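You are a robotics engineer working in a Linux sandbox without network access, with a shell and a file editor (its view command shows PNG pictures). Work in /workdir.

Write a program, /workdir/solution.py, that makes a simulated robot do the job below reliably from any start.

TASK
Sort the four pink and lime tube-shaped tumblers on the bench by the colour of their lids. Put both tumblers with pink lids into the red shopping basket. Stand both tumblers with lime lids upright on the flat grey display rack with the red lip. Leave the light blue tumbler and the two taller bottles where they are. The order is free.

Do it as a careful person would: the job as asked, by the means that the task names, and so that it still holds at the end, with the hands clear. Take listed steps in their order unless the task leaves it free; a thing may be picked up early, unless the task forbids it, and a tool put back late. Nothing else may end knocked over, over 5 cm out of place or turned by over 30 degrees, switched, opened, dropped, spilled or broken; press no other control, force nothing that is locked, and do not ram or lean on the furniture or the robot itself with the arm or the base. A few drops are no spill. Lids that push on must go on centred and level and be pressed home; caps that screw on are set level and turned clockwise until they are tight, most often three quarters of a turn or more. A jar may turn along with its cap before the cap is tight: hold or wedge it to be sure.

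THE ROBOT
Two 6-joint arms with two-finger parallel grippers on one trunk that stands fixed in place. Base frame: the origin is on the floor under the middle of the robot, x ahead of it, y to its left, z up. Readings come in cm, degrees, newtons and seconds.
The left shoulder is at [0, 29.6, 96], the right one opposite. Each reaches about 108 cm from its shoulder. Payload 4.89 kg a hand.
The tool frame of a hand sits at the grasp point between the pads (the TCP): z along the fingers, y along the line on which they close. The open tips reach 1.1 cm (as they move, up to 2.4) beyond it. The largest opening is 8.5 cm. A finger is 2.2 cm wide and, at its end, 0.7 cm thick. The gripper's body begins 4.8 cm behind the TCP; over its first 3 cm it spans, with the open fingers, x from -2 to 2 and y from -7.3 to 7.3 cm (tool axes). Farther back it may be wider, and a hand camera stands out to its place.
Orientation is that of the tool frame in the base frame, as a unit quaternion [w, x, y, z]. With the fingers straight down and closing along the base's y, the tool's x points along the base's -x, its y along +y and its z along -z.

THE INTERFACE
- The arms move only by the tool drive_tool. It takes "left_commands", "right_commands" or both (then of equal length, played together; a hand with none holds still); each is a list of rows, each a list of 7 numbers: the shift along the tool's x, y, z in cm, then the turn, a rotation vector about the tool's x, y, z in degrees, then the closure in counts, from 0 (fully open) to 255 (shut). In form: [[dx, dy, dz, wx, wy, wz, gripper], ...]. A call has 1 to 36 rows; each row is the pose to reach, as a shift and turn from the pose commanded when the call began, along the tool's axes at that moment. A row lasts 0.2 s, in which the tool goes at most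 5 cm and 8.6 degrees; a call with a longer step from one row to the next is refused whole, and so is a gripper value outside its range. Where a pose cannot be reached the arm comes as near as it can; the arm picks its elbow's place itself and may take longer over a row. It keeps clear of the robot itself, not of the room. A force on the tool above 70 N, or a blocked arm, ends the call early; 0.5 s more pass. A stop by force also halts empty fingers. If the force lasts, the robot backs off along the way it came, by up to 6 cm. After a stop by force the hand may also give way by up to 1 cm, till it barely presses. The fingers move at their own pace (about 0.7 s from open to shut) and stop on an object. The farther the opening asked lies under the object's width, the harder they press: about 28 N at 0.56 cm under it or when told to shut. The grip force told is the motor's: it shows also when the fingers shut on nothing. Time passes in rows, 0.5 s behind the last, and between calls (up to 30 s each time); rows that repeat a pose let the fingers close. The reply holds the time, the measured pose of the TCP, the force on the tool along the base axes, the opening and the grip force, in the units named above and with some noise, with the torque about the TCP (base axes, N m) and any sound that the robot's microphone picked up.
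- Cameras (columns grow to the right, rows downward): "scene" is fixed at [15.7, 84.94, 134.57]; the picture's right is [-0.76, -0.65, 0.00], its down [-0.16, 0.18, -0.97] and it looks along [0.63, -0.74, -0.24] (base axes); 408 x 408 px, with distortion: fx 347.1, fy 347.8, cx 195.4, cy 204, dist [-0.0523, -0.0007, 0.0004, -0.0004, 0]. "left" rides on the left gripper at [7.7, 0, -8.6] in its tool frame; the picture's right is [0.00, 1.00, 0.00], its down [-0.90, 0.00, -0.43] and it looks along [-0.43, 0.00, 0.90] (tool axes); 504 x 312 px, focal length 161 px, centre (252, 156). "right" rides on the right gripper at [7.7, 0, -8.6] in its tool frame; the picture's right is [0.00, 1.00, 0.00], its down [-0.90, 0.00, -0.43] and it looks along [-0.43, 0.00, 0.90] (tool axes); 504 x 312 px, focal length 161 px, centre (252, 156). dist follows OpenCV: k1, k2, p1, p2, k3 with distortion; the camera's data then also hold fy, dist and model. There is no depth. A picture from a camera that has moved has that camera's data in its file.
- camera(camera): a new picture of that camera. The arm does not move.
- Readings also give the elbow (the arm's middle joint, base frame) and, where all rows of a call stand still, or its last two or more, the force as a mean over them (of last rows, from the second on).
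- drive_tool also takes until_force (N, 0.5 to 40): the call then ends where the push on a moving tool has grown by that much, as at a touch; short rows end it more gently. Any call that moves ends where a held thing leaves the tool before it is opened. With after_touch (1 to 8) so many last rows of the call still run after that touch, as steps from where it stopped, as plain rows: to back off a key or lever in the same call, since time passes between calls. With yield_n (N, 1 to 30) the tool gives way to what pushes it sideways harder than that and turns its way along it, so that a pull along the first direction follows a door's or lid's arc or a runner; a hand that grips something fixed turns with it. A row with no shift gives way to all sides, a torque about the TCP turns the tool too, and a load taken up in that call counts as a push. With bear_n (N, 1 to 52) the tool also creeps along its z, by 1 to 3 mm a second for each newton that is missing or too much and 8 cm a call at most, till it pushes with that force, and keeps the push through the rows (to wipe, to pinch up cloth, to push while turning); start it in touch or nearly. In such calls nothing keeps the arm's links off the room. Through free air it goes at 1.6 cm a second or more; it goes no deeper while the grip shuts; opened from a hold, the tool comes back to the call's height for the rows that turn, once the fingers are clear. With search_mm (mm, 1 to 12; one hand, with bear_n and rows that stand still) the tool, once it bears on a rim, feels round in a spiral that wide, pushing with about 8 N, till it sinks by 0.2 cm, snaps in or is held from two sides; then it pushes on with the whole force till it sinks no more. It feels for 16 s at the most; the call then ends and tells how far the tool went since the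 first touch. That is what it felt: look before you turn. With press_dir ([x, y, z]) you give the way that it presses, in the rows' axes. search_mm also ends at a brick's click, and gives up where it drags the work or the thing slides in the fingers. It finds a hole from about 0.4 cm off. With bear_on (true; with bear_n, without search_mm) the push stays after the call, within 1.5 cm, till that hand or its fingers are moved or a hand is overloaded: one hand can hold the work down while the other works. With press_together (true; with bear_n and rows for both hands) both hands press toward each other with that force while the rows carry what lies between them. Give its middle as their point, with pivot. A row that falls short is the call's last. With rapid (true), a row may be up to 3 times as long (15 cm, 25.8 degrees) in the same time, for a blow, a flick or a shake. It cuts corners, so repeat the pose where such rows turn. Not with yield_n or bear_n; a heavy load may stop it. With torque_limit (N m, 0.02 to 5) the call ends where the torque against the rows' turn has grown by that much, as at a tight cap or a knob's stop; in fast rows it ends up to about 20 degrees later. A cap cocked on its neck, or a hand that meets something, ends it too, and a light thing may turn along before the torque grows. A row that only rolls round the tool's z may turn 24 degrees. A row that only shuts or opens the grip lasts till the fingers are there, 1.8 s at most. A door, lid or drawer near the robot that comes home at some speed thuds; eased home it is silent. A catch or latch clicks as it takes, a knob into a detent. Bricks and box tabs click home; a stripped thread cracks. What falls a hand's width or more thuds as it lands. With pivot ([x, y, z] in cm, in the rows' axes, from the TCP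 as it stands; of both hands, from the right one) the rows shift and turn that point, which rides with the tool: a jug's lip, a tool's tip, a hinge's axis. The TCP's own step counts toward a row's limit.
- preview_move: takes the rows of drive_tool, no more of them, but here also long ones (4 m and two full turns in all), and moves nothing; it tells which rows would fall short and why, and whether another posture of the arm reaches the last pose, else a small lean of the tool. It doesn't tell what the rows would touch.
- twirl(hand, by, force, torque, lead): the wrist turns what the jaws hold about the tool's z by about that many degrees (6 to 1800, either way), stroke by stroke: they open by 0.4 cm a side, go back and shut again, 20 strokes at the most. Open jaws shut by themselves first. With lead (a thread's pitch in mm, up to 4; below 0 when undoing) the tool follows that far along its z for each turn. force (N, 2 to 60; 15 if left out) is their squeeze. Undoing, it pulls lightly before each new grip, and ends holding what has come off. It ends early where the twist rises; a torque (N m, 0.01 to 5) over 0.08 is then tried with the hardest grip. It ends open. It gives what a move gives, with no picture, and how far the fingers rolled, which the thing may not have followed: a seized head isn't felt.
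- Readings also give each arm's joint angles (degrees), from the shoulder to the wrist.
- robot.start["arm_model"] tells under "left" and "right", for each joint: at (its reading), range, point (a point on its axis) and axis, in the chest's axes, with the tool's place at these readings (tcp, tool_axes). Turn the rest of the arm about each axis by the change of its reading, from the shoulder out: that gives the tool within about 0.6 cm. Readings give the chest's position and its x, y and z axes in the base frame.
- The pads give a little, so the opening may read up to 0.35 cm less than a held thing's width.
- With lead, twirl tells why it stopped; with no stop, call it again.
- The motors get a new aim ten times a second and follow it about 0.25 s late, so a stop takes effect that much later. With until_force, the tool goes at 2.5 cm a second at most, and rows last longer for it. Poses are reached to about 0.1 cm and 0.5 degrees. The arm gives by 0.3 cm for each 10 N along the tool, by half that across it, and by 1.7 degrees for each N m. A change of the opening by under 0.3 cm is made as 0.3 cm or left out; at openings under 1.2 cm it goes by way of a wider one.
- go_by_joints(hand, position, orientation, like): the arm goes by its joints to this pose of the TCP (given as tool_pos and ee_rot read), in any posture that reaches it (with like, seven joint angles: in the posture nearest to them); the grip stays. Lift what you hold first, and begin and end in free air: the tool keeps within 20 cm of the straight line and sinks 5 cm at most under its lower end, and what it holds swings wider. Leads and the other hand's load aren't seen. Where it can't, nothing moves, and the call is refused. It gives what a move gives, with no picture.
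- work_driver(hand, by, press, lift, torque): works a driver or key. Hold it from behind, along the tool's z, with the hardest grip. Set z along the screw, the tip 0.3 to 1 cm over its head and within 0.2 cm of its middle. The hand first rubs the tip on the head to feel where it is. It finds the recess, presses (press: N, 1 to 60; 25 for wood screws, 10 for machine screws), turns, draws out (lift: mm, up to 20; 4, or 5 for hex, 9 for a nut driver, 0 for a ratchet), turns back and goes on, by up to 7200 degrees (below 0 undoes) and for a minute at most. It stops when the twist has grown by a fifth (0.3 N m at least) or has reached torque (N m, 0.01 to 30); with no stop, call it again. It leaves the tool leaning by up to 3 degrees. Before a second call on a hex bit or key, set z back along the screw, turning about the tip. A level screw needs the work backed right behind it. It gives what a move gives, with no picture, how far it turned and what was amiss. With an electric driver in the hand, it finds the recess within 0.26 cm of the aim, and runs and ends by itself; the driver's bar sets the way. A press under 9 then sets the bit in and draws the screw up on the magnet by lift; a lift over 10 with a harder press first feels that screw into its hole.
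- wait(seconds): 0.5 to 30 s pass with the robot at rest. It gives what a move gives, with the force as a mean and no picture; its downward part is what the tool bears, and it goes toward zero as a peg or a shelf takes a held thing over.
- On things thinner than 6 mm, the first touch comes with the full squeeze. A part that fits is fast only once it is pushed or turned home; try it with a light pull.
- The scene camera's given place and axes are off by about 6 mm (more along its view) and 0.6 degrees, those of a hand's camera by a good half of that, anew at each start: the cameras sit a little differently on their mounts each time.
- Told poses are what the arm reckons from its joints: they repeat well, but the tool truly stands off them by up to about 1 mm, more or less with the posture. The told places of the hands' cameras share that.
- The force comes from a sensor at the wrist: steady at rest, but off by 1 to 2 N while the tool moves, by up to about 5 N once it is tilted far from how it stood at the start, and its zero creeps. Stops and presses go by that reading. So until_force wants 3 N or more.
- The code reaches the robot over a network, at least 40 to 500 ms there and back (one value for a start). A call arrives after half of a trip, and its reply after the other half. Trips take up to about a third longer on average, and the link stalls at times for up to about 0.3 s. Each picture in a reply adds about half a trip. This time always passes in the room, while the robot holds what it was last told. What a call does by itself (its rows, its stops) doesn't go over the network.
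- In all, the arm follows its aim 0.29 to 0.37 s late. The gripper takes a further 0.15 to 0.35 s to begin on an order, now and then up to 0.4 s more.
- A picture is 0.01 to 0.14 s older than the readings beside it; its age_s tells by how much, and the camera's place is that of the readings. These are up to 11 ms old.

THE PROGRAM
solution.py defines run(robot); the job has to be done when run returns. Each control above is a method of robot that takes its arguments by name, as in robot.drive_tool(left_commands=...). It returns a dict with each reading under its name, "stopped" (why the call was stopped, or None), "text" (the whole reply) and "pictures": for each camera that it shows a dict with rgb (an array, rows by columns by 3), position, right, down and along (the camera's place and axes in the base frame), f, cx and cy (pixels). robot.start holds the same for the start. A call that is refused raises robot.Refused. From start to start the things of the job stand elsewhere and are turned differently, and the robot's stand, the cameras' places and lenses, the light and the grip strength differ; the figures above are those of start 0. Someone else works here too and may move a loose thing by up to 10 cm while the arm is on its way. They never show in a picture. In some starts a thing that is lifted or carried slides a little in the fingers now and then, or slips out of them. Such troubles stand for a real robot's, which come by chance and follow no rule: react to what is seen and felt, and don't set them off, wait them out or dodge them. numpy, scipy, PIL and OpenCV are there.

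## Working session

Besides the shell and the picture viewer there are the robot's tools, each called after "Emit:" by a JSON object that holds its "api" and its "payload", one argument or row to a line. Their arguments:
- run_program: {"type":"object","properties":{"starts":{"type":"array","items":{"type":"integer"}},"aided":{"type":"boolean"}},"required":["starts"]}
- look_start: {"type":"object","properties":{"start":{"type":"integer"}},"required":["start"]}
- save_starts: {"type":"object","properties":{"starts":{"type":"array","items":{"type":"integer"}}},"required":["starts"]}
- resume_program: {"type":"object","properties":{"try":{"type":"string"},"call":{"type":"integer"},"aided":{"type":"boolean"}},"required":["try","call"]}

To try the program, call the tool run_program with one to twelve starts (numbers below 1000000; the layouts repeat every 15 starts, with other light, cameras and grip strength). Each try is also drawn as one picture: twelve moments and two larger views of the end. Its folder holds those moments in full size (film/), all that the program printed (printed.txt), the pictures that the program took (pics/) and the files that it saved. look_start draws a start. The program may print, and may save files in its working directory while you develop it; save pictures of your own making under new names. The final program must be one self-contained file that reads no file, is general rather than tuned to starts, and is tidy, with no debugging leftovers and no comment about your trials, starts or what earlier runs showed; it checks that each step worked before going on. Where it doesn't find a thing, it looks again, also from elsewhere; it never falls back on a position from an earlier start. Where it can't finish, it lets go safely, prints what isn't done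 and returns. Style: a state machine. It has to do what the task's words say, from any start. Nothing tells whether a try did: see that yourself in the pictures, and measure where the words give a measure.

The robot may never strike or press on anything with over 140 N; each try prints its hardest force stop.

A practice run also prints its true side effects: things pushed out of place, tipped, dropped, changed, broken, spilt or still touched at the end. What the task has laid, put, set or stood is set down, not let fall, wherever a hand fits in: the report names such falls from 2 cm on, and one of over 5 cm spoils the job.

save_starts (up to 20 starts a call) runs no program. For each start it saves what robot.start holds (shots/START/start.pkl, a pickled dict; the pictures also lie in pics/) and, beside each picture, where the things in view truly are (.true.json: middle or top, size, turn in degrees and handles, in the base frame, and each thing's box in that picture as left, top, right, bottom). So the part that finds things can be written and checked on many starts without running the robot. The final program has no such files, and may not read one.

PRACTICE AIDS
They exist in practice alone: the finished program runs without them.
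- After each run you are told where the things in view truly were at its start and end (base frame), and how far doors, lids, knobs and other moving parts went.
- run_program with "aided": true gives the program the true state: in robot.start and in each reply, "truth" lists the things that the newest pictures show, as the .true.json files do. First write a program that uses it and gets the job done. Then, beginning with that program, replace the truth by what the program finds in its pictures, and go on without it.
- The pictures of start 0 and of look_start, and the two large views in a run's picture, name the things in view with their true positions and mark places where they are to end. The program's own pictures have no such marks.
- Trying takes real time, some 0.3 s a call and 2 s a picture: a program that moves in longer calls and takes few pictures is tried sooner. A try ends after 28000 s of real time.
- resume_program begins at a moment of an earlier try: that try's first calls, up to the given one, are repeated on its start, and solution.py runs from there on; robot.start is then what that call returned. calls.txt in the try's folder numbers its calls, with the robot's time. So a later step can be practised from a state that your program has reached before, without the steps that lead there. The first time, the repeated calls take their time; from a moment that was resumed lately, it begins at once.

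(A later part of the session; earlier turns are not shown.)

View /workdir/v/a.png

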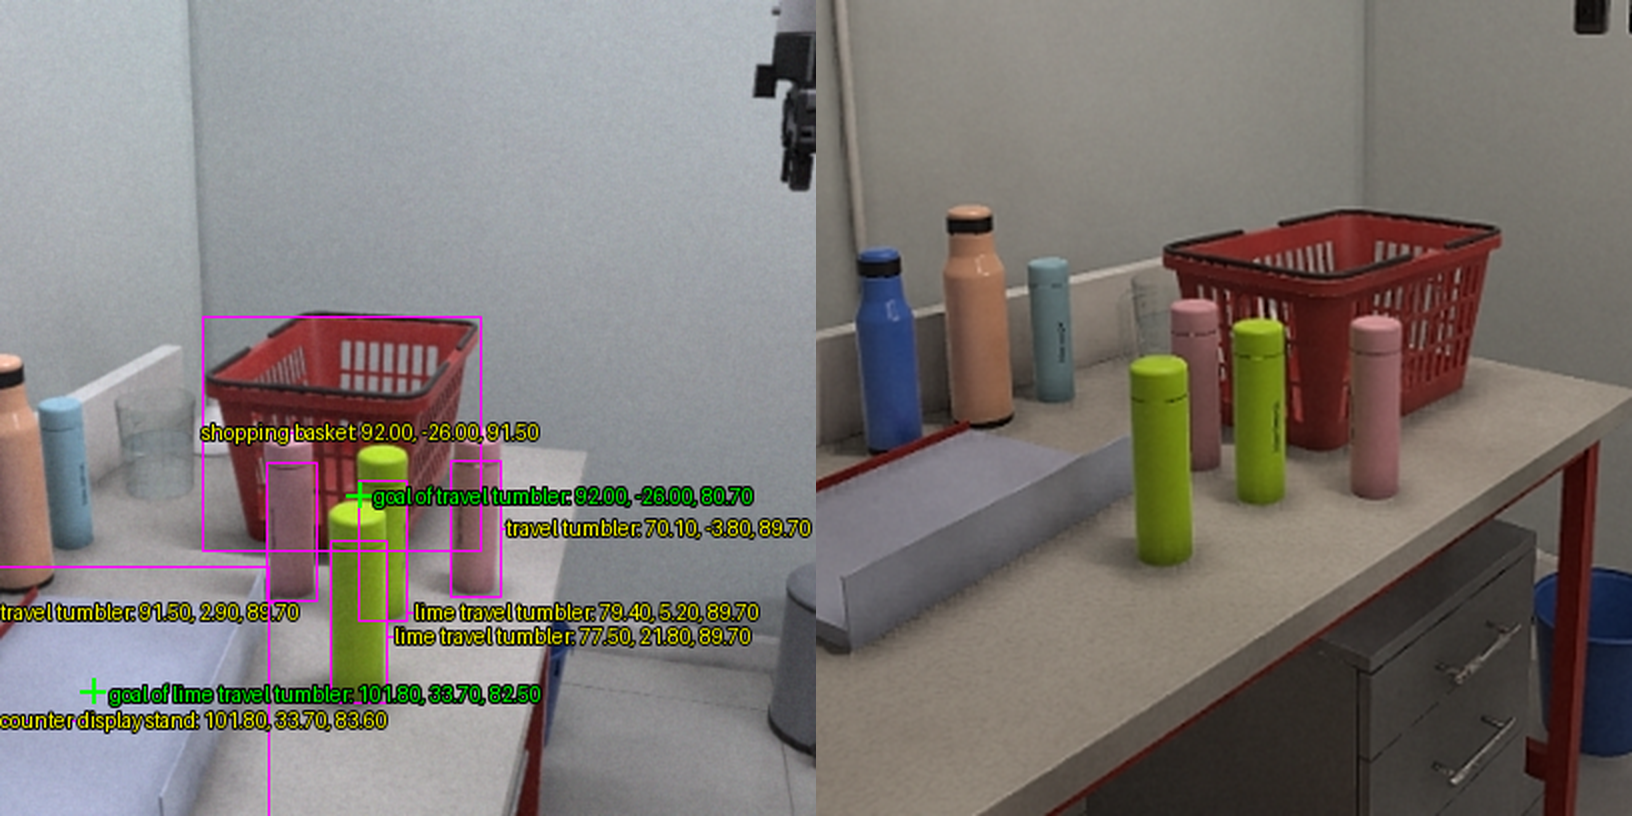

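View /workdir/v/b.png

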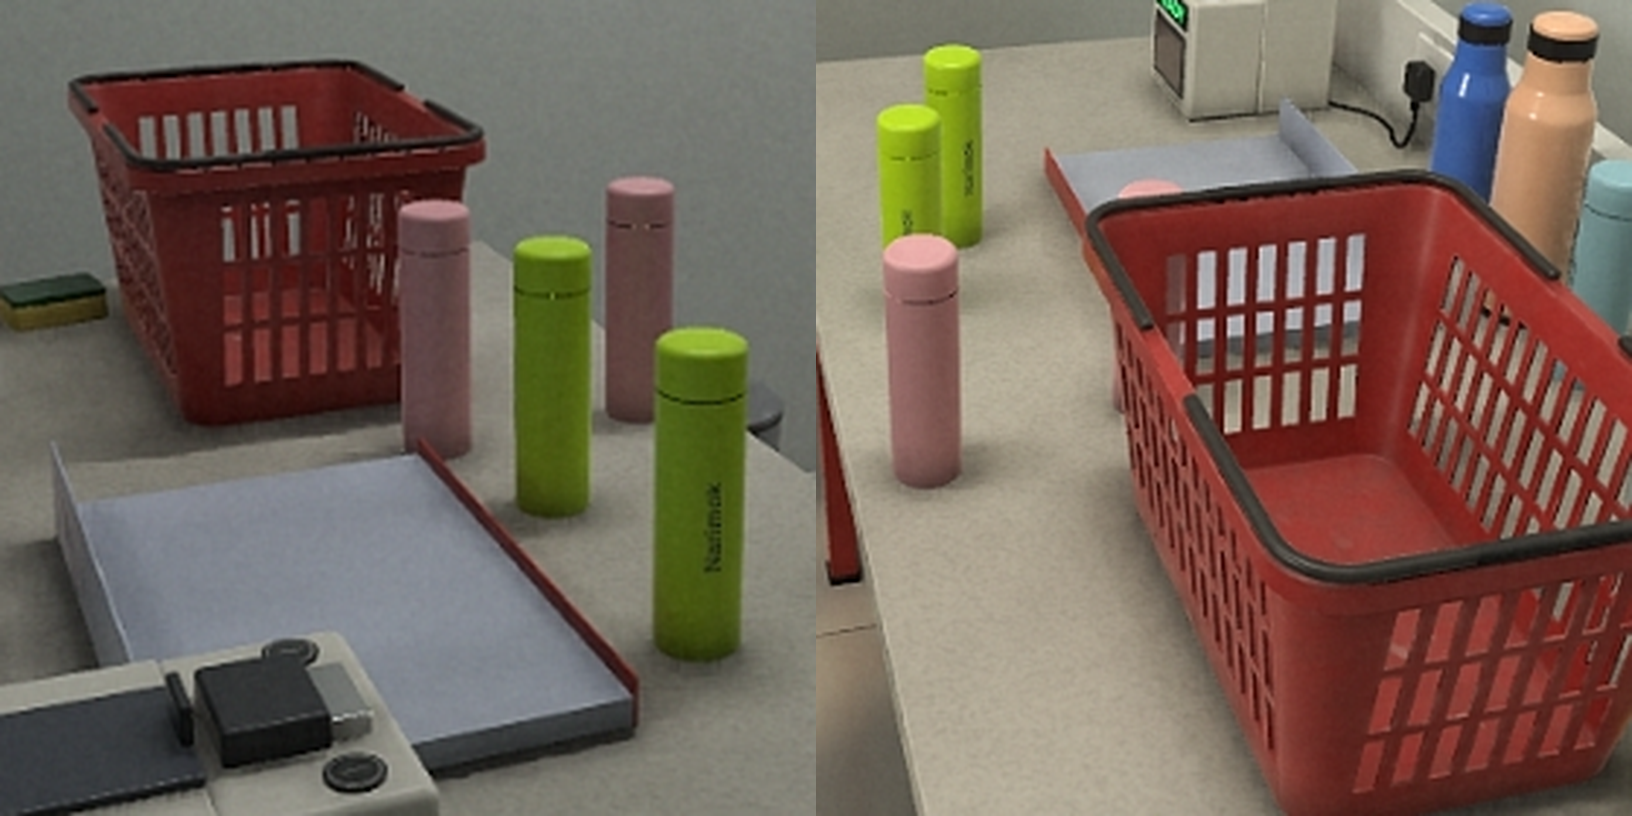

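```bash
mkdir -p /workdir/dev; cd /workdir; cat > dev/kin.py <<'EOF'
import numpy as np
import cv2
from scipy.spatial.transform import Rotation

SIDES = ("left", "right")
UP = np.array([0.0, 0.0, 1.0])


def unit(v):
    v = np.asarray(v, float)
    return v / np.maximum(np.linalg.norm(v, axis=-1, keepdims=True), 1e-9)


def frame(axes, origin):
    pose = np.eye(4)
    pose[:3, :3], pose[:3, 3] = axes, origin
    return pose


def leaning(point, heading, lean):
    """Tool pose whose fingers lean from straight down toward a heading, camera on top."""
    h, t = np.radians([heading, lean])
    ahead = np.array([np.cos(h), np.sin(h), 0.0])
    z = ahead * np.sin(t) - UP * np.cos(t)
    x = ahead * np.cos(t) + UP * np.sin(t)
    return frame(np.column_stack([x, np.cross(z, x), z]), point)


class Arm:
    """Closed-form kinematics of one arm, elbow up. The right arm mirrors the left."""

    def __init__(self, side, start):
        model = start["arm_model"][side]
        self.side = side
        self.flip = np.array([1.0, 1.0 if side == "left" else -1.0, 1.0])
        point = np.array(model["point"]) * self.flip
        normal = np.array(model["axis"][1]) * self.flip * self.flip[1]
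        self.base = point[0] + np.array(start["chest position"]) * self.flip
        offset = (point - point[0]) @ normal
        flat = point - np.outer(offset, normal)
        self.offsets = offset[[1, 3, 5]]
        self.upper = np.linalg.norm(flat[3] - flat[1])
        self.fore = np.linalg.norm(flat[4] - flat[3])
        span = np.array(model["tcp"]) - np.array(model["point"][5])
        self.hand = abs(span @ np.array(model["axis"][6]))
        self.wrist = abs(span @ np.array(model["axis"][5]))
        self.limits = np.radians(np.delete(np.array(model["range"]), 2, axis=0))

    def solve(self, poses):
        poses = np.asarray(poses).reshape(-1, 4, 4)
        x, z, p = (poses[:, :3, i] * self.flip for i in (0, 2, 3))
        w = p - self.hand * z - self.base
        with np.errstate(invalid="ignore"):
            az = np.arctan2(w[:, 1], w[:, 0]) - np.arcsin(self.offsets[2] / np.hypot(w[:, 0], w[:, 1]))
            ahead = np.stack([np.cos(az), np.sin(az), 0 * az], 1)
            normal = np.cross(UP, ahead)
            link = unit(np.cross(z, normal))
            w = w - self.wrist * link
            r, h = (w * ahead).sum(1), w[:, 2]
            elbow = np.arccos((r * r + h * h - self.upper ** 2 - self.fore ** 2) / (2 * self.upper * self.fore))
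        lift = np.arctan2(r, h) - np.arctan2(self.fore * np.sin(elbow), self.upper + self.fore * np.cos(elbow))
        pitch = lift + elbow + np.arctan2(link[:, 2], (link * ahead).sum(1))
        pitch = (pitch + np.pi / 2) % (2 * np.pi) - np.pi / 2
        swing = np.arccos(np.clip(-(z * normal).sum(1), -1, 1))
        roll = np.arctan2((np.cross(link, x) * z).sum(1), -(link * x).sum(1))
        return np.stack([-az, lift, elbow, pitch, swing, roll], 1)

    def chain(self, q):
        q = np.atleast_2d(q)
        c, s = (lambda a: np.cos(a)[:, None]), (lambda a: np.sin(a)[:, None])
        ahead = np.stack([np.cos(q[:, 0]), -np.sin(q[:, 0]), 0 * q[:, 0]], 1)
        normal = np.cross(UP, ahead)
        bend = q[:, 1] + q[:, 2]
        elbow = self.base + self.upper * (ahead * s(q[:, 1]) + UP * c(q[:, 1]))
        wrist = elbow + self.fore * (ahead * s(bend) + UP * c(bend))
        link = ahead * c(q[:, 3] - bend) + UP * s(q[:, 3] - bend)
        z = -normal * c(q[:, 4]) + np.cross(normal, link) * s(q[:, 4])
        x = -link * c(q[:, 5]) + np.cross(z, link) * s(q[:, 5])
        p = wrist + normal * self.offsets[2] + self.wrist * link + self.hand * z
        x, z, p = x * self.flip, z * self.flip, p * self.flip
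        poses = np.tile(np.eye(4), (len(q), 1, 1))
        poses[:, :3, :] = np.stack([x, np.cross(z, x), z, p], 2)
        return poses, elbow * self.flip, wrist * self.flip, link * self.flip, normal * self.flip


def reported_pose(reply, side):
    w, x, y, z = reply[side + "_ee_rot"]
    return frame(Rotation.from_quat([x, y, z, w]).as_matrix(), reply[side + "_tool_pos"])
EOF
cat > dev/t1.py <<'EOF'
import pickle,sys
sys.path.insert(0,'dev')
from kin import *
np.set_printoptions(precision=2,suppress=True)
for s in (0,3,8):
    d=pickle.load(open(f'shots/{s}/start.pkl','rb'))
    for side in SIDES:
        a=Arm(side,d)
        P=reported_pose(d,side)
        q=a.solve(P)
        print(side,a.base,a.offsets,a.upper,a.fore,a.hand,a.wrist,np.degrees(q),d[side+'_joint angles'],np.abs(a.chain(q)[0][0]-P).max())
        # POE check
        m=d['arm_model'][side]
        qq=np.array([10,30,0,50,100,70,160.])
        T=np.eye(4)
        for i in range(7):
            R=Rotation.from_rotvec(np.array(m['axis'][i])*np.radians(qq[i]-m['at'][i])).as_matrix()
            p=np.array(m['point'][i]); T=T@frame(R,p-R@p)
        T=T@frame(np.array(m['tool_axes']).T,m['tcp']); T[2,3]+=96
        print('   ',np.abs(T-a.chain(np.radians(np.delete(qq,2)))[0][0]).max())
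for side,sg in (('left',1),('right',-1)):
    a=Arm(side,d)
    for p,h,l in (((58,26,134),-20,35),((60,28,136),-20,30),((62,28,132),-20,30)):
        print(side,np.degrees(a.solve(leaning((p[0],p[1]*sg,p[2]),h*sg,l))))
EOF
python3 dev/t1.py
```

```text
left [ 6.01 42.   96.01] [-13.8   -0.7  -13.39] 42.495485003167325 39.198095597550754 24.208667000000002 9.994385000000001 [[25.59 -6.64 71.27 64.62 90.   25.59]] [25.6, -6.7, 0.0, 71.3, 64.6, 90.0, 25.6] 7.105427357601002e-15
    0.009810962850011151
right [ 6.01 42.   96.01] [-13.8  -0.7 -13.4] 42.499315968197635 39.20398169904842 24.201911999999997 9.997519999999998 [[ 22.37 -12.45  82.15  69.74  89.89  22.37]] [22.4, -12.4, 0.0, 82.1, 69.8, 89.9, 22.4] 1.4210854715202004e-14
    0.007508933471996215
left [ 6.01 41.99 96.01] [-13.81  -0.7  -13.41] 42.497908048161676 39.20021389677891 24.204689999999996 9.995074 [[13.88 -7.77 81.7  73.85 89.86 13.88]] [13.9, -7.7, 0.0, 81.7, 73.9, 89.9, 13.9] 2.842170943040401e-14
    0.017243342190459643
right [ 6.01 42.01 96.01] [-13.8  -0.7 -13.4] 42.50425245338703 39.199451140911414 24.197051000000002 9.999926999999996 [[ 1.35 -5.92 79.09 73.17 90.    1.23]] [1.3, -5.9, 0.0, 79.0, 73.1, 90.0, 1.3] 1.4210854715202004e-14
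    0.011443517429157168
left [ 5.99 41.98 96.  ] [-13.8  -0.7 -13.4] 42.50266766995263 39.197766113077236 24.202351999999998 10.000477999999998 [[  8.64 -12.36  83.81  71.24  89.85   8.87]] [8.6, -12.4, 0.0, 83.9, 71.3, 89.8, 8.8] 7.105427357601002e-15
    0.01323562060915151
right [ 5.99 42.02 96.  ] [-13.8  -0.7 -13.4] 42.50230050223672 39.19502763771134 24.203128 9.997052999999998 [[21.23 -0.58 79.12 78.53 90.   21.34]] [21.2, -0.6, 0.0, 79.1, 78.5, 90.0, 21.3] 7.105427357601002e-15
    0.024342664628584032
left [[ -3.21 -10.66  84.9  107.01  76.93 160.64]]
left [[ -4.83  -5.15  74.25  96.75  77.88 158.16]]
left [[ -4.61  -4.15  79.49 103.03  77.98 158.36]]
right [[ -3.15 -10.63  84.88 107.02  76.97 160.7 ]]
right [[ -4.78  -5.13  74.22  96.76  77.9  158.21]]
right [[ -4.56  -4.13  79.46 103.04  78.01 158.41]]
```

```bash
cd /workdir; cat dev/kin.py > solution.py; cat >> solution.py <<'EOF'

import pickle
def rows(base, poses, grip):
    rel=np.linalg.inv(base)@poses
    return np.column_stack([rel[:,:3,3],Rotation.from_matrix(rel[:,:3,:3]).as_rotvec(degrees=True),np.full(len(rel),grip)]).tolist()

def run(robot):
    arms={s:Arm(s,robot.start) for s in SIDES}
    cur={s:reported_pose(robot.start,s) for s in SIDES}
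    shots=[]
    def go(tg):
        n=2
        while True:
            paths={s:arms[s].chain(np.linspace(arms[s].solve(cur[s])[0],arms[s].solve(tg[s])[0],n+1))[0] for s in tg}
            ok=True
            for P in paths.values():
                d=np.linalg.inv(P[:-1])@P[1:]
                if np.linalg.norm(d[:,:3,3],axis=1).max()>4 or Rotation.from_matrix(d[:,:3,:3]).magnitude().max()>np.radians(8): ok=False
            if ok: break
            n+=1
        for i in range(1,n+1,15):
            r=robot.drive_tool(**{s+'_commands':rows(cur[s],paths[s][i:i+15],0) for s in tg})
            for s in tg: cur[s]=paths[s][i:i+15][-1]
        print(n,r['text'])
        print(list(r.keys()), list(r['pictures'].keys()))
        for s in tg: print(cur[s][:3,3],np.degrees(arms[s].solve(cur[s])))
        for c in ('left','right','scene'):
            r=robot.camera(camera=c); shots.append((c,r['pictures'][c]))
        print(r['text'], list(r.keys()))
    for p,h,l in (((60,28,134),-22,32),((72,24,132),-25,22)):
        go({s:leaning((p[0],p[1]*sg,p[2]),h*sg,l) for s,sg in (('left',1),('right',-1))})
    pickle.dump(shots,open('shots.pkl','wb'))
EOF
```

```text
(no output)
```

Emit:
{"api": "run_program", "payload": {
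  "starts": [0],
  "aided": true
}}

```text
start 0: the program ran to its end; ended at 11 s after 9 calls; force stops 0; side effects: none; picture: runs/003_start0/film.png
truly, at the start (base frame, cm): travel tumbler middle [78.1, -3.7, 89.7], turned 134.0 degrees; shopping basket middle [92.0, -31.0, 91.5], turned 90.0 degrees; travel tumbler middle [98.4, -2.5, 89.7], turned -98.0 degrees; lime travel tumbler middle [71.1, 13.8, 89.7], turned -5.0 degrees; counter display stand middle [102.0, 23.0, 83.6], turned -90.0 degrees; lime travel tumbler middle [65.9, 0.5, 89.7], turned -80.0 degrees; tumbler lid middle [65.9, 0.5, 98.5], turned -80.0 degrees
truly, at the end (base frame, cm): travel tumbler middle [78.1, -3.7, 89.7], turned 134.0 degrees; shopping basket middle [92.0, -31.0, 91.5], turned 90.0 degrees; travel tumbler middle [98.4, -2.5, 89.7], turned -98.0 degrees; lime travel tumbler middle [71.1, 13.8, 89.7], turned -5.0 degrees; counter display stand middle [102.0, 23.0, 83.6], turned -90.0 degrees; lime travel tumbler middle [65.9, 0.5, 89.7], turned -80.0 degrees; tumbler lid middle [71.1, 13.8, 98.5], turned -5.0 degrees; shopping basket right handle middle [91.9, -14.8, 103.4], turned to 90.0 degrees (shut 90.0, open -12.0); tumbler lid middle [78.1, -3.7, 98.5], turned 134.0 degrees; tumbler lid middle [65.9, 0.5, 98.5], turned -80.0 degrees; shopping basket left handle middle [91.9, -47.2, 103.4], turned to 90.0 degrees (shut 90.0, open -12.0)
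truly, parts that move: shopping basket right handle turns from 90 (shut) to -12 (open) degrees: 90 at the start, 90 to 90 on the way, 90 at the end; shopping basket left handle turns from 90 (shut) to -12 (open) degrees: 90 at the start, 90 to 90 on the way, 90 at the end
nts allow a turn about the tool's z of: [330.0, -20.0]
right joints allow a turn about the tool's z of: [20.0, -330.0]
chest position: [-0.0, -0.0, 96.01]
chest axes: [[1.0, 0.0, 0.0001], [0.0, 1.0, 0.0], [-0.0001, 0.0, 1.0]]
['stopped', 'text', 'clock', 'left_tool_pos', 'left_ee_rot', 'left_force', 'left_ft_torque', 'left_grip_width', 'left_grasp_force', 'left_joint angles', 'left_elbow', 'right_tool_pos', 'right_ee_rot', 'right_force', 'right_ft_torque', 'right_grip_width', 'right_grasp_force', 'right_joint angles', 'right_elbow', "left joints allow a turn about the tool's z of", "right joints allow a turn about the tool's z of", 'chest position', 'chest axes', 'truth', 'pictures'] []
[ 60.  28. 134.] [[ -5.79077356  -7.11295537  80.02730222 101.84792139  75.69569754
  155.91771921]]
[ 60. -28. 134.] [[ -5.7918536   -7.12462038  80.05680471 101.86551785  75.69517503
  155.91674374]]
taken ['stopped', 'text', 'taken', 'truth', 'pictures']
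4 clock: 9.8
left_tool_pos: [72.0, 23.96, 132.06]
left_ee_rot: [0.042, 0.959, -0.213, 0.184]
left_force: [-0.6, -0.5, -0.3]
left_ft_torque: [0.08, -0.1, 0.02]
left_grip_width: 8.51
left_grasp_force: 0.1
left_joint angles: [0.8, 16.7, 0.0, 51.8, 88.5, 81.2, 157.4]
left_elbow: [18.22, 41.1, 136.7]
right_tool_pos: [72.0, -24.0, 131.96]
right_ee_rot: [-0.041, 0.958, 0.213, 0.186]
right_force: [-1.4, 0.1, -0.4]
right_ft_torque: [0.0, -0.2, -0.02]
right_grip_width: 8.51
right_grasp_force: 0.0
right_joint angles: [0.8, 16.5, 0.0, 52.3, 89.0, 81.2, 157.3]
right_elbow: [18.02, -41.11, 136.82]
left joints allow a turn about the tool's z of: [330.0, -10.0]
right joints allow a turn about the tool's z of: [10.0, -330.0]
chest position: [0.01, -0.0, 96.01]
chest axes: [[1.0, 0.0, 0.0], [0.0, 1.0, 0.0], [0.0, 0.0, 1.0]]
['stopped', 'text', 'clock', 'left_tool_pos', 'left_ee_rot', 'left_force', 'left_ft_torque', 'left_grip_width', 'left_grasp_force', 'left_joint angles', 'left_elbow', 'right_tool_pos', 'right_ee_rot', 'right_force', 'right_ft_torque', 'right_grip_width', 'right_grasp_force', 'right_joint angles', 'right_elbow', "left joints allow a turn about the tool's z of", "right joints allow a turn about the tool's z of", 'chest position', 'chest axes', 'truth', 'pictures'] []
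[ 72.  24. 132.] [[  0.76514585  16.47705806  52.23598036  88.93782609  81.15466626
  157.34575436]]
[ 72. -24. 132.] [[  0.76375955  16.45695906  52.28329063  88.96483492  81.15418702
  157.34443788]]
taken ['stopped', 'text', 'taken', 'truth', 'pictures']
```

```bash
cd /workdir; ls runs/003_start0 runs/003_start0/pics; cat runs/003_start0/calls.txt | cut -c1-200; cat > dev/mont.py <<'EOF'
import sys
from PIL import Image
# mont.py out cols scale files...
out,cols,sc=sys.argv[1],int(sys.argv[2]),float(sys.argv[3]); fs=sys.argv[4:]
ims=[Image.open(f).convert('RGB') for f in fs]
ims=[i.resize((int(i.width*sc),int(i.height*sc)),Image.LANCZOS) for i in ims]
w=max(i.width for i in ims);h=max(i.height for i in ims)
W=Image.new('RGB',(w*cols,h*((len(ims)+cols-1)//cols)))
for k,i in enumerate(ims): W.paste(i,((k%cols)*w,(k//cols)*h))
W.save(out)
EOF
python3 dev/mont.py v/a.png 2 1.5 $(ls runs/003_start0/pics/*{left,right}.png | grep -v 000_ | sort)
```

```text
runs/003_start0:
calls.txt
film
film.png
pics
printed.txt
shots.pkl
solution.py

runs/003_start0/pics:
000_left.json
000_left.png
000_right.json
000_right.png
000_scene.json
000_scene.png
004_left.json
004_left.png
005_right.json
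005_right.png
006_scene.json
006_scene.png
008_left.json
008_left.png
009_right.json
009_right.png
010_scene.json
010_scene.png
1 3.8 s drive_tool
2 5.9 s drive_tool
3 6.2 s camera
4 6.6 s camera
5 7.0 s camera
6 9.8 s drive_tool
7 10.1 s camera
8 10.4 s camera
9 10.8 s camera
```

View /workdir/v/a.png

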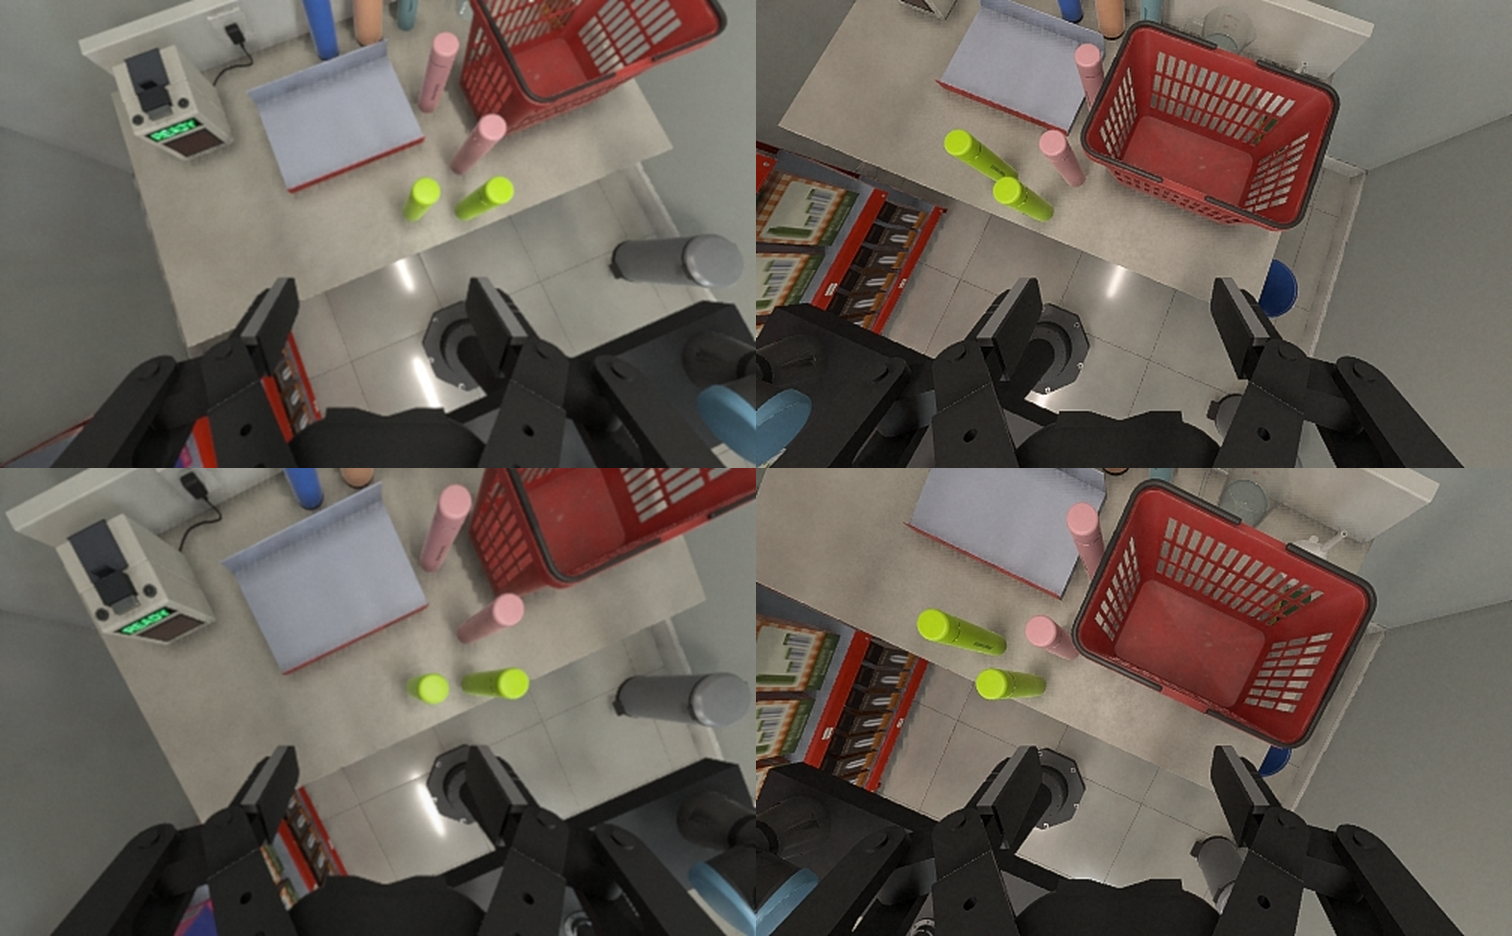

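```bash
cd /workdir; sed -i 's/for p,h,l in (((60,28,134),-22,32),((72,24,132),-25,22)):/for p,h,l in (((68,26,134),-22,40),):/; s/^        print(.*$//; s/^        for s in tg: print.*$//' solution.py; tail -22 solution.py
```

```text
    def go(tg):
        n=2
        while True:
            paths={s:arms[s].chain(np.linspace(arms[s].solve(cur[s])[0],arms[s].solve(tg[s])[0],n+1))[0] for s in tg}
            ok=True
            for P in paths.values():
                d=np.linalg.inv(P[:-1])@P[1:]
                if np.linalg.norm(d[:,:3,3],axis=1).max()>4 or Rotation.from_matrix(d[:,:3,:3]).magnitude().max()>np.radians(8): ok=False
            if ok: break
            n+=1
        for i in range(1,n+1,15):
            r=robot.drive_tool(**{s+'_commands':rows(cur[s],paths[s][i:i+15],0) for s in tg})
            for s in tg: cur[s]=paths[s][i:i+15][-1]



        for c in ('left','right','scene'):
            r=robot.camera(camera=c); shots.append((c,r['pictures'][c]))

    for p,h,l in (((68,26,134),-22,40),):
        go({s:leaning((p[0],p[1]*sg,p[2]),h*sg,l) for s,sg in (('left',1),('right',-1))})
    pickle.dump(shots,open('shots.pkl','wb'))
```

Emit:
{"api": "run_program", "payload": {
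  "starts": [31,33,35,37,42,43],
  "aided": true
}}

```text
start 31: the program ran to its end; ended at 7 s after 5 calls; force stops 0; side effects: none; picture: runs/004_start31/film.png
truly, at the start (base frame, cm): travel tumbler middle [70.1, -3.8, 89.7], turned 161.0 degrees; shopping basket middle [92.0, -26.0, 91.5], turned 90.0 degrees; travel tumbler middle [91.5, 2.9, 89.7], turned 162.0 degrees; lime travel tumbler middle [77.5, 21.8, 89.7], turned -11.0 degrees; counter display stand middle [101.8, 33.7, 83.6], turned 100.0 degrees; lime travel tumbler middle [79.4, 5.2, 89.7], turned -86.0 degrees
truly, at the end (base frame, cm): travel tumbler middle [70.1, -3.8, 89.7], turned 161.0 degrees; shopping basket middle [92.0, -26.0, 91.5], turned 90.0 degrees; travel tumbler middle [91.5, 2.9, 89.7], turned 162.0 degrees; lime travel tumbler middle [77.5, 21.8, 89.7], turned -11.0 degrees; counter display stand middle [101.8, 33.7, 83.6], turned 100.0 degrees; lime travel tumbler middle [79.4, 5.2, 89.7], turned -86.0 degrees; tumbler lid middle [77.5, 21.8, 98.5], turned -11.0 degrees; tumbler lid middle [70.1, -3.8, 98.5], turned 161.0 degrees; shopping basket right handle middle [91.9, -9.8, 103.4], turned to 90.0 degrees (shut 90.0, open -12.0); shopping basket left handle middle [91.9, -42.2, 103.4], turned to 90.0 degrees (shut 90.0, open -12.0); tumbler lid middle [79.4, 5.2, 98.5], turned -86.0 degrees
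truly, parts that move: shopping basket right handle turns from 90 (shut) to -12 (open) degrees: 90 at the start, 90 to 90 on the way, 90 at the end; shopping basket left handle turns from 90 (shut) to -12 (open) degrees: 90 at the start, 90 to 90 on the way, 90 at the end

start 33: the program ran to its end; ended at 8 s after 5 calls; force stops 0; side effects: none; picture: runs/004_start33/film.png
truly, at the start (base frame, cm): travel tumbler middle [71.5, -22.2, 89.7], turned 24.0 degrees; shopping basket middle [92.0, -31.0, 91.5], turned 90.0 degrees; travel tumbler middle [90.0, -7.0, 89.7], turned 0.0 degrees; lime travel tumbler middle [78.0, 18.1, 89.7], turned -77.0 degrees; counter display stand middle [99.8, 28.5, 83.6], turned -81.0 degrees; lime travel tumbler middle [64.5, -4.2, 89.7], turned -161.0 degrees; tumbler lid middle [64.5, -4.2, 98.5], turned -161.0 degrees
truly, at the end (base frame, cm): travel tumbler middle [71.5, -22.2, 89.7], turned 24.0 degrees; shopping basket middle [92.0, -31.0, 91.5], turned 90.0 degrees; travel tumbler middle [90.0, -7.0, 89.7], turned 0.0 degrees; lime travel tumbler middle [78.0, 18.1, 89.7], turned -77.0 degrees; counter display stand middle [99.8, 28.5, 83.6], turned -81.0 degrees; lime travel tumbler middle [64.5, -4.2, 89.7], turned -161.0 degrees; tumbler lid middle [71.5, -22.2, 98.5], turned 24.0 degrees; tumbler lid middle [78.0, 18.1, 98.5], turned -77.0 degrees; shopping basket right handle middle [91.9, -14.8, 103.4], turned to 90.0 degrees (shut 90.0, open -12.0); tumbler lid middle [64.5, -4.2, 98.5], turned -161.0 degrees; shopping basket left handle middle [91.9, -47.2, 103.4], turned to 90.0 degrees (shut 90.0, open -12.0)
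truly, parts that move: shopping basket right handle turns from 90 (shut) to -12 (open) degrees: 90 at the start, 90 to 90 on the way, 90 at the end; shopping basket left handle turns from 90 (shut) to -12 (open) degrees: 90 at the start, 90 to 90 on the way, 90 at the end

start 35: the program ran to its end; ended at 9 s after 5 calls; force stops 0; side effects: none; picture: runs/004_start35/film.png
truly, at the start (base frame, cm): travel tumbler middle [72.1, -1.6, 89.7], turned -27.0 degrees; shopping basket middle [85.4, -43.0, 91.5], turned -89.0 degrees; travel tumbler middle [90.3, -10.2, 89.7], turned -95.0 degrees; lime travel tumbler middle [65.0, 22.9, 89.7], turned 35.0 degrees; counter display stand middle [102.0, 23.0, 83.6], turned -90.0 degrees; lime travel tumbler middle [70.3, 7.8, 89.7], turned -128.0 degrees; shopping basket left handle middle [85.3, -26.8, 103.4], turned to 90.0 degrees (shut 90.0, open -12.0); tumbler lid middle [72.1, -1.6, 98.5], turned -27.0 degrees; tumbler lid middle [65.0, 22.9, 98.5], turned 35.0 degrees; tumbler lid middle [70.3, 7.8, 98.5], turned -128.0 degrees
truly, at the end (base frame, cm): travel tumbler middle [72.1, -1.6, 89.7], turned -27.0 degrees; shopping basket middle [85.4, -43.0, 91.5], turned -89.0 degrees; travel tumbler middle [90.3, -10.2, 89.7], turned -95.0 degrees; lime travel tumbler middle [65.0, 22.9, 89.7], turned 35.0 degrees; counter display stand middle [102.0, 23.0, 83.6], turned -90.0 degrees; lime travel tumbler middle [70.3, 7.8, 89.7], turned -128.0 degrees; shopping basket left handle middle [85.3, -26.8, 103.4], turned to 90.0 degrees (shut 90.0, open -12.0); tumbler lid middle [65.0, 22.9, 98.5], turned 35.0 degrees; tumbler lid middle [70.3, 7.8, 98.5], turned -128.0 degrees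; tumbler lid middle [72.1, -1.6, 98.5], turned -27.0 degrees; tumbler lid middle [90.3, -10.2, 98.5], turned -95.0 degrees
truly, parts that move: shopping basket left handle turns from 90 (shut) to -12 (open) degrees: 90 at the start, 90 to 90 on the way, 90 at the end

start 37: the program ran to its end; ended at 8 s after 5 calls; force stops 0; side effects: none; picture: runs/004_start37/film.png
truly, at the start (base frame, cm): travel tumbler middle [83.2, -2.5, 89.7], turned -25.0 degrees; shopping basket middle [90.5, -27.1, 91.5], turned -180.0 degrees; travel tumbler middle [94.3, -4.8, 89.7], turned 8.0 degrees; lime travel tumbler middle [69.3, 22.3, 89.7], turned -112.0 degrees; counter display stand middle [107.0, 23.0, 83.6], turned -90.0 degrees; lime travel tumbler middle [86.8, 9.5, 89.7], turned 117.0 degrees; tumbler lid middle [69.3, 22.3, 98.5], turned -112.0 degrees
truly, at the end (base frame, cm): travel tumbler middle [83.2, -2.5, 89.7], turned -25.0 degrees; shopping basket middle [90.5, -27.1, 91.5], turned -180.0 degrees; travel tumbler middle [94.3, -4.8, 89.7], turned 8.0 degrees; lime travel tumbler middle [69.3, 22.3, 89.7], turned -112.0 degrees; counter display stand middle [107.0, 23.0, 83.6], turned -90.0 degrees; lime travel tumbler middle [86.8, 9.5, 89.7], turned 117.0 degrees; shopping basket right handle middle [74.3, -27.2, 103.4], turned to 90.0 degrees (shut 90.0, open -12.0); tumbler lid middle [69.3, 22.3, 98.5], turned -112.0 degrees; tumbler lid middle [86.8, 9.5, 98.5], turned 117.0 degrees; tumbler lid middle [83.2, -2.5, 98.5], turned -25.0 degrees
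truly, parts that move: shopping basket right handle turns from 90 (shut) to -12 (open) degrees: 90 at the start, 90 to 90 on the way, 90 at the end

start 42: the program ran to its end; ended at 7 s after 5 calls; force stops 0; side effects: none; picture: runs/004_start42/film.png
truly, at the start (base frame, cm): travel tumbler middle [84.1, 3.4, 89.7], turned -2.0 degrees; shopping basket middle [92.0, -26.0, 91.5], turned 90.0 degrees; travel tumbler middle [101.0, 2.3, 89.7], turned 63.0 degrees; lime travel tumbler middle [76.5, 34.6, 89.7], turned 177.0 degrees; counter display stand middle [102.0, 28.0, 83.6], turned -90.0 degrees; lime travel tumbler middle [79.2, 15.3, 89.7], turned -92.0 degrees
truly, at the end (base frame, cm): travel tumbler middle [84.1, 3.4, 89.7], turned -2.0 degrees; shopping basket middle [92.0, -26.0, 91.5], turned 90.0 degrees; travel tumbler middle [101.0, 2.3, 89.7], turned 63.0 degrees; lime travel tumbler middle [76.5, 34.6, 89.7], turned 177.0 degrees; counter display stand middle [102.0, 28.0, 83.6], turned -90.0 degrees; lime travel tumbler middle [79.2, 15.3, 89.7], turned -92.0 degrees; tumbler lid middle [76.5, 34.6, 98.5], turned 177.0 degrees; tumbler lid middle [79.2, 15.3, 98.5], turned -92.0 degrees; shopping basket right handle middle [91.9, -9.8, 103.4], turned to 90.0 degrees (shut 90.0, open -12.0); shopping basket left handle middle [91.9, -42.2, 103.4], turned to 90.0 degrees (shut 90.0, open -12.0); tumbler lid middle [84.1, 3.4, 98.5], turned -2.0 degrees
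truly, parts that move: shopping basket right handle turns from 90 (shut) to -12 (open) degrees: 90 at the start, 90 to 90 on the way, 90 at the end; shopping basket left handle turns from 90 (shut) to -12 (open) degrees: 90 at the start, 90 to 90 on the way, 90 at the end

start 43: the program ran to its end; ended at 7 s after 5 calls; force stops 0; side effects: none; picture: runs/004_start43/film.png
truly, at the start (base frame, cm): travel tumbler middle [85.0, 0.7, 89.7], turned -171.0 degrees; shopping basket middle [92.0, -31.0, 91.5], turned 90.0 degrees; travel tumbler middle [90.0, -7.0, 89.7], turned 0.0 degrees; lime travel tumbler middle [82.5, 33.4, 89.7], turned -53.0 degrees; counter display stand middle [104.1, 17.5, 83.6], turned -88.0 degrees; lime travel tumbler middle [84.0, 12.3, 89.7], turned -28.0 degrees
truly, at the end (base frame, cm): travel tumbler middle [85.0, 0.7, 89.7], turned -171.0 degrees; shopping basket middle [92.0, -31.0, 91.5], turned 90.0 degrees; travel tumbler middle [90.0, -7.0, 89.7], turned 0.0 degrees; lime travel tumbler middle [82.5, 33.4, 89.7], turned -53.0 degrees; counter display stand middle [104.1, 17.5, 83.6], turned -88.0 degrees; lime travel tumbler middle [84.0, 12.3, 89.7], turned -28.0 degrees; tumbler lid middle [82.5, 33.4, 98.5], turned -53.0 degrees; shopping basket right handle middle [91.9, -14.8, 103.4], turned to 90.0 degrees (shut 90.0, open -12.0); tumbler lid middle [84.0, 12.3, 98.5], turned -28.0 degrees; shopping basket left handle middle [91.9, -47.2, 103.4], turned to 90.0 degrees (shut 90.0, open -12.0)
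truly, parts that move: shopping basket right handle turns from 90 (shut) to -12 (open) degrees: 90 at the start, 90 to 90 on the way, 90 at the end; shopping basket left handle turns from 90 (shut) to -12 (open) degrees: 90 at the start, 90 to 90 on the way, 90 at the end
```

```bash
cd /workdir; python3 dev/mont.py v/a.png 4 1 $(ls runs/004_start*/pics/*{left,right}.png | grep -v 000_ | sort)
```

```text
(no output)
```

View /workdir/v/a.png

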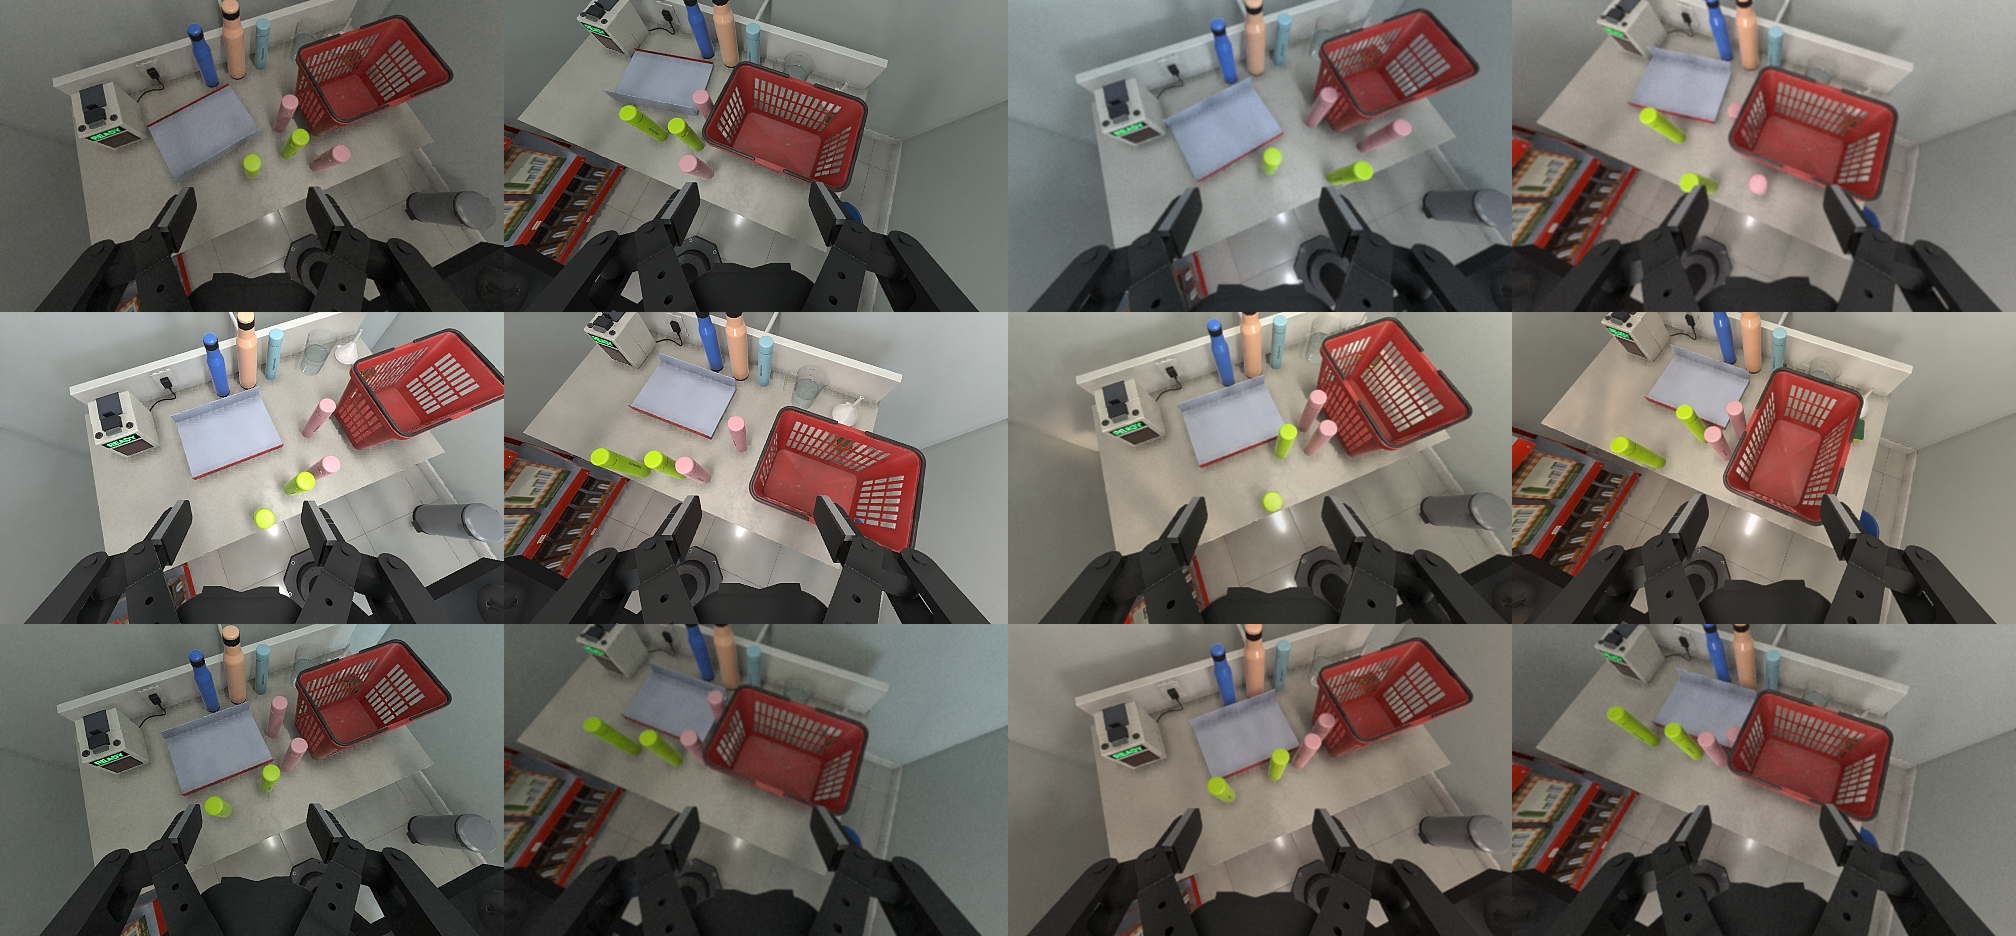

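```bash
cd /workdir; cat > dev/common.py <<'EOF'
import json,pickle,glob,sys,numpy as np,cv2
np.set_printoptions(precision=2,suppress=True,linewidth=160)
def truth(s):
    th={}
    for c in ['scene','left','right']:
        for t in json.load(open(f'/workdir/shots/{s%15}/pics/000_{c}.true.json'))['things']:
            th[(t['name'],tuple(t['centre']))]=t
    T=list(th.values())
    g=lambda n:[t['centre'][:2]+[t['yaw']] for t in T if t['name']==n]
    return dict(pink=g('travel tumbler'),lime=g('lime travel tumbler'),basket=g('shopping basket')[0],rack=g('counter display stand')[0])
def proj(p,P):
    d=np.asarray(P,float)-p['position']; z=d@p['along']; x=d@p['right']/z; y=d@p['down']/z
    if 'dist' in p:
        k1,k2,p1,p2,k3=p['dist']; r=x*x+y*y; g=1+r*(k1+r*(k2+r*k3))
        x,y=x*g+2*p1*x*y+p2*(r+2*x*x),y*g+p1*(r+2*y*y)+2*p2*x*y
    return np.stack([x*p['f']+p['cx'],y*p.get('fy',p['f'])+p['cy']],-1)
def loadpic(f):
    p={k:(np.array(v) if isinstance(v,list) else v) for k,v in json.load(open(f[:-4]+'.json')).items()}
    p['rgb']=cv2.imread(f)[:,:,::-1].copy(); return p
EOF
cat > dev/t2.py <<'EOF'
from common import *
def rr(a,b,r,z):
    P=[]
    for k,(sx,sy) in enumerate(((1,1),(-1,1),(-1,-1),(1,-1))):
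        for t in np.linspace(0,np.pi/2,6)+k*np.pi/2: P.append((sx*(a-r)+r*np.cos(t),sy*(b-r)+r*np.sin(t),z))
    return np.array(P)
def place(P,q):
    c,s=np.cos(np.radians(q[2])),np.sin(np.radians(q[2])); return P@np.array([[c,s,0],[-s,c,0],[0,0,1]])+[q[0],q[1],80]
out=[]
for s,f,box in ((14,'shots/14/pics/000_scene.png',(35,160,235,385)),(2,'shots/2/pics/000_scene.png',(205,160,405,385)),(37,sorted(glob.glob('runs/004_start37/pics/*right.png'))[-1],(190,20,390,245))):
    p=loadpic(f); t=truth(s); K=3.3
    im=cv2.resize(p['rgb'],None,fx=K,fy=K,interpolation=cv2.INTER_CUBIC)
    L=[place(rr(21.5,15,4,23),t['basket']),place(rr(21.5,15,4,21),t['basket']),place(rr(17,10.5,3,0),t['basket']),place(rr(20,13.8,0,2.5),t['rack']),place(np.array([[20,13.8,0],[20,13.8,7.2],[-20,13.8,7.2],[-20,13.8,0]]),t['rack']),place(np.array([[20,-13.8,0],[20,-13.8,3.5],[-20,-13.8,3.5],[-20,-13.8,0]]),t['rack'])]
    for P in L: cv2.polylines(im,[np.round((proj(p,P)*K-.5)*16).astype(np.int32)],True,(0,255,255),1,cv2.LINE_AA,4)
    out.append(im[int(box[1]*K):int(box[1]*K)+740,int(box[0]*K):int(box[0]*K)+660])
cv2.imwrite('v/a.png',np.hstack(out)[:,:,::-1])
# ortho view
p=loadpic(sorted(glob.glob('runs/004_start35/pics/*left.png'))[-1])
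def ray(p,u,v,z):
    d=p['along']+p['right']*(u-p['cx'])/p['f']+p['down']*(v-p['cy'])/p['f']; return p['position']+d*(z-p['position'][2])/d[2]
for n,u,v,z in (('corner',445,143,80),('edge',200,221,80),('blue',222,78,80),('peach',248,70,80),('lt',274,62,80),('lt top',276,22,100),('printer',122,146,80),('printer',158,133,80),('glass',312,52,80),('back',185,78,80),('left edge',100,170,80)): print(n,ray(p,u,v,z))
EOF
PYTHONPATH=dev python3 dev/t2.py
```

```text
Traceback (most recent call last):
  File "/workdir/dev/t2.py", line 1, in <module>
    from common import *
  File "/workdir/dev/common.py", line 1, in <module>
    import json,pickle,glob,sys,numpy as np,cv2
ModuleNotFoundError: No module named 'cv2'
```

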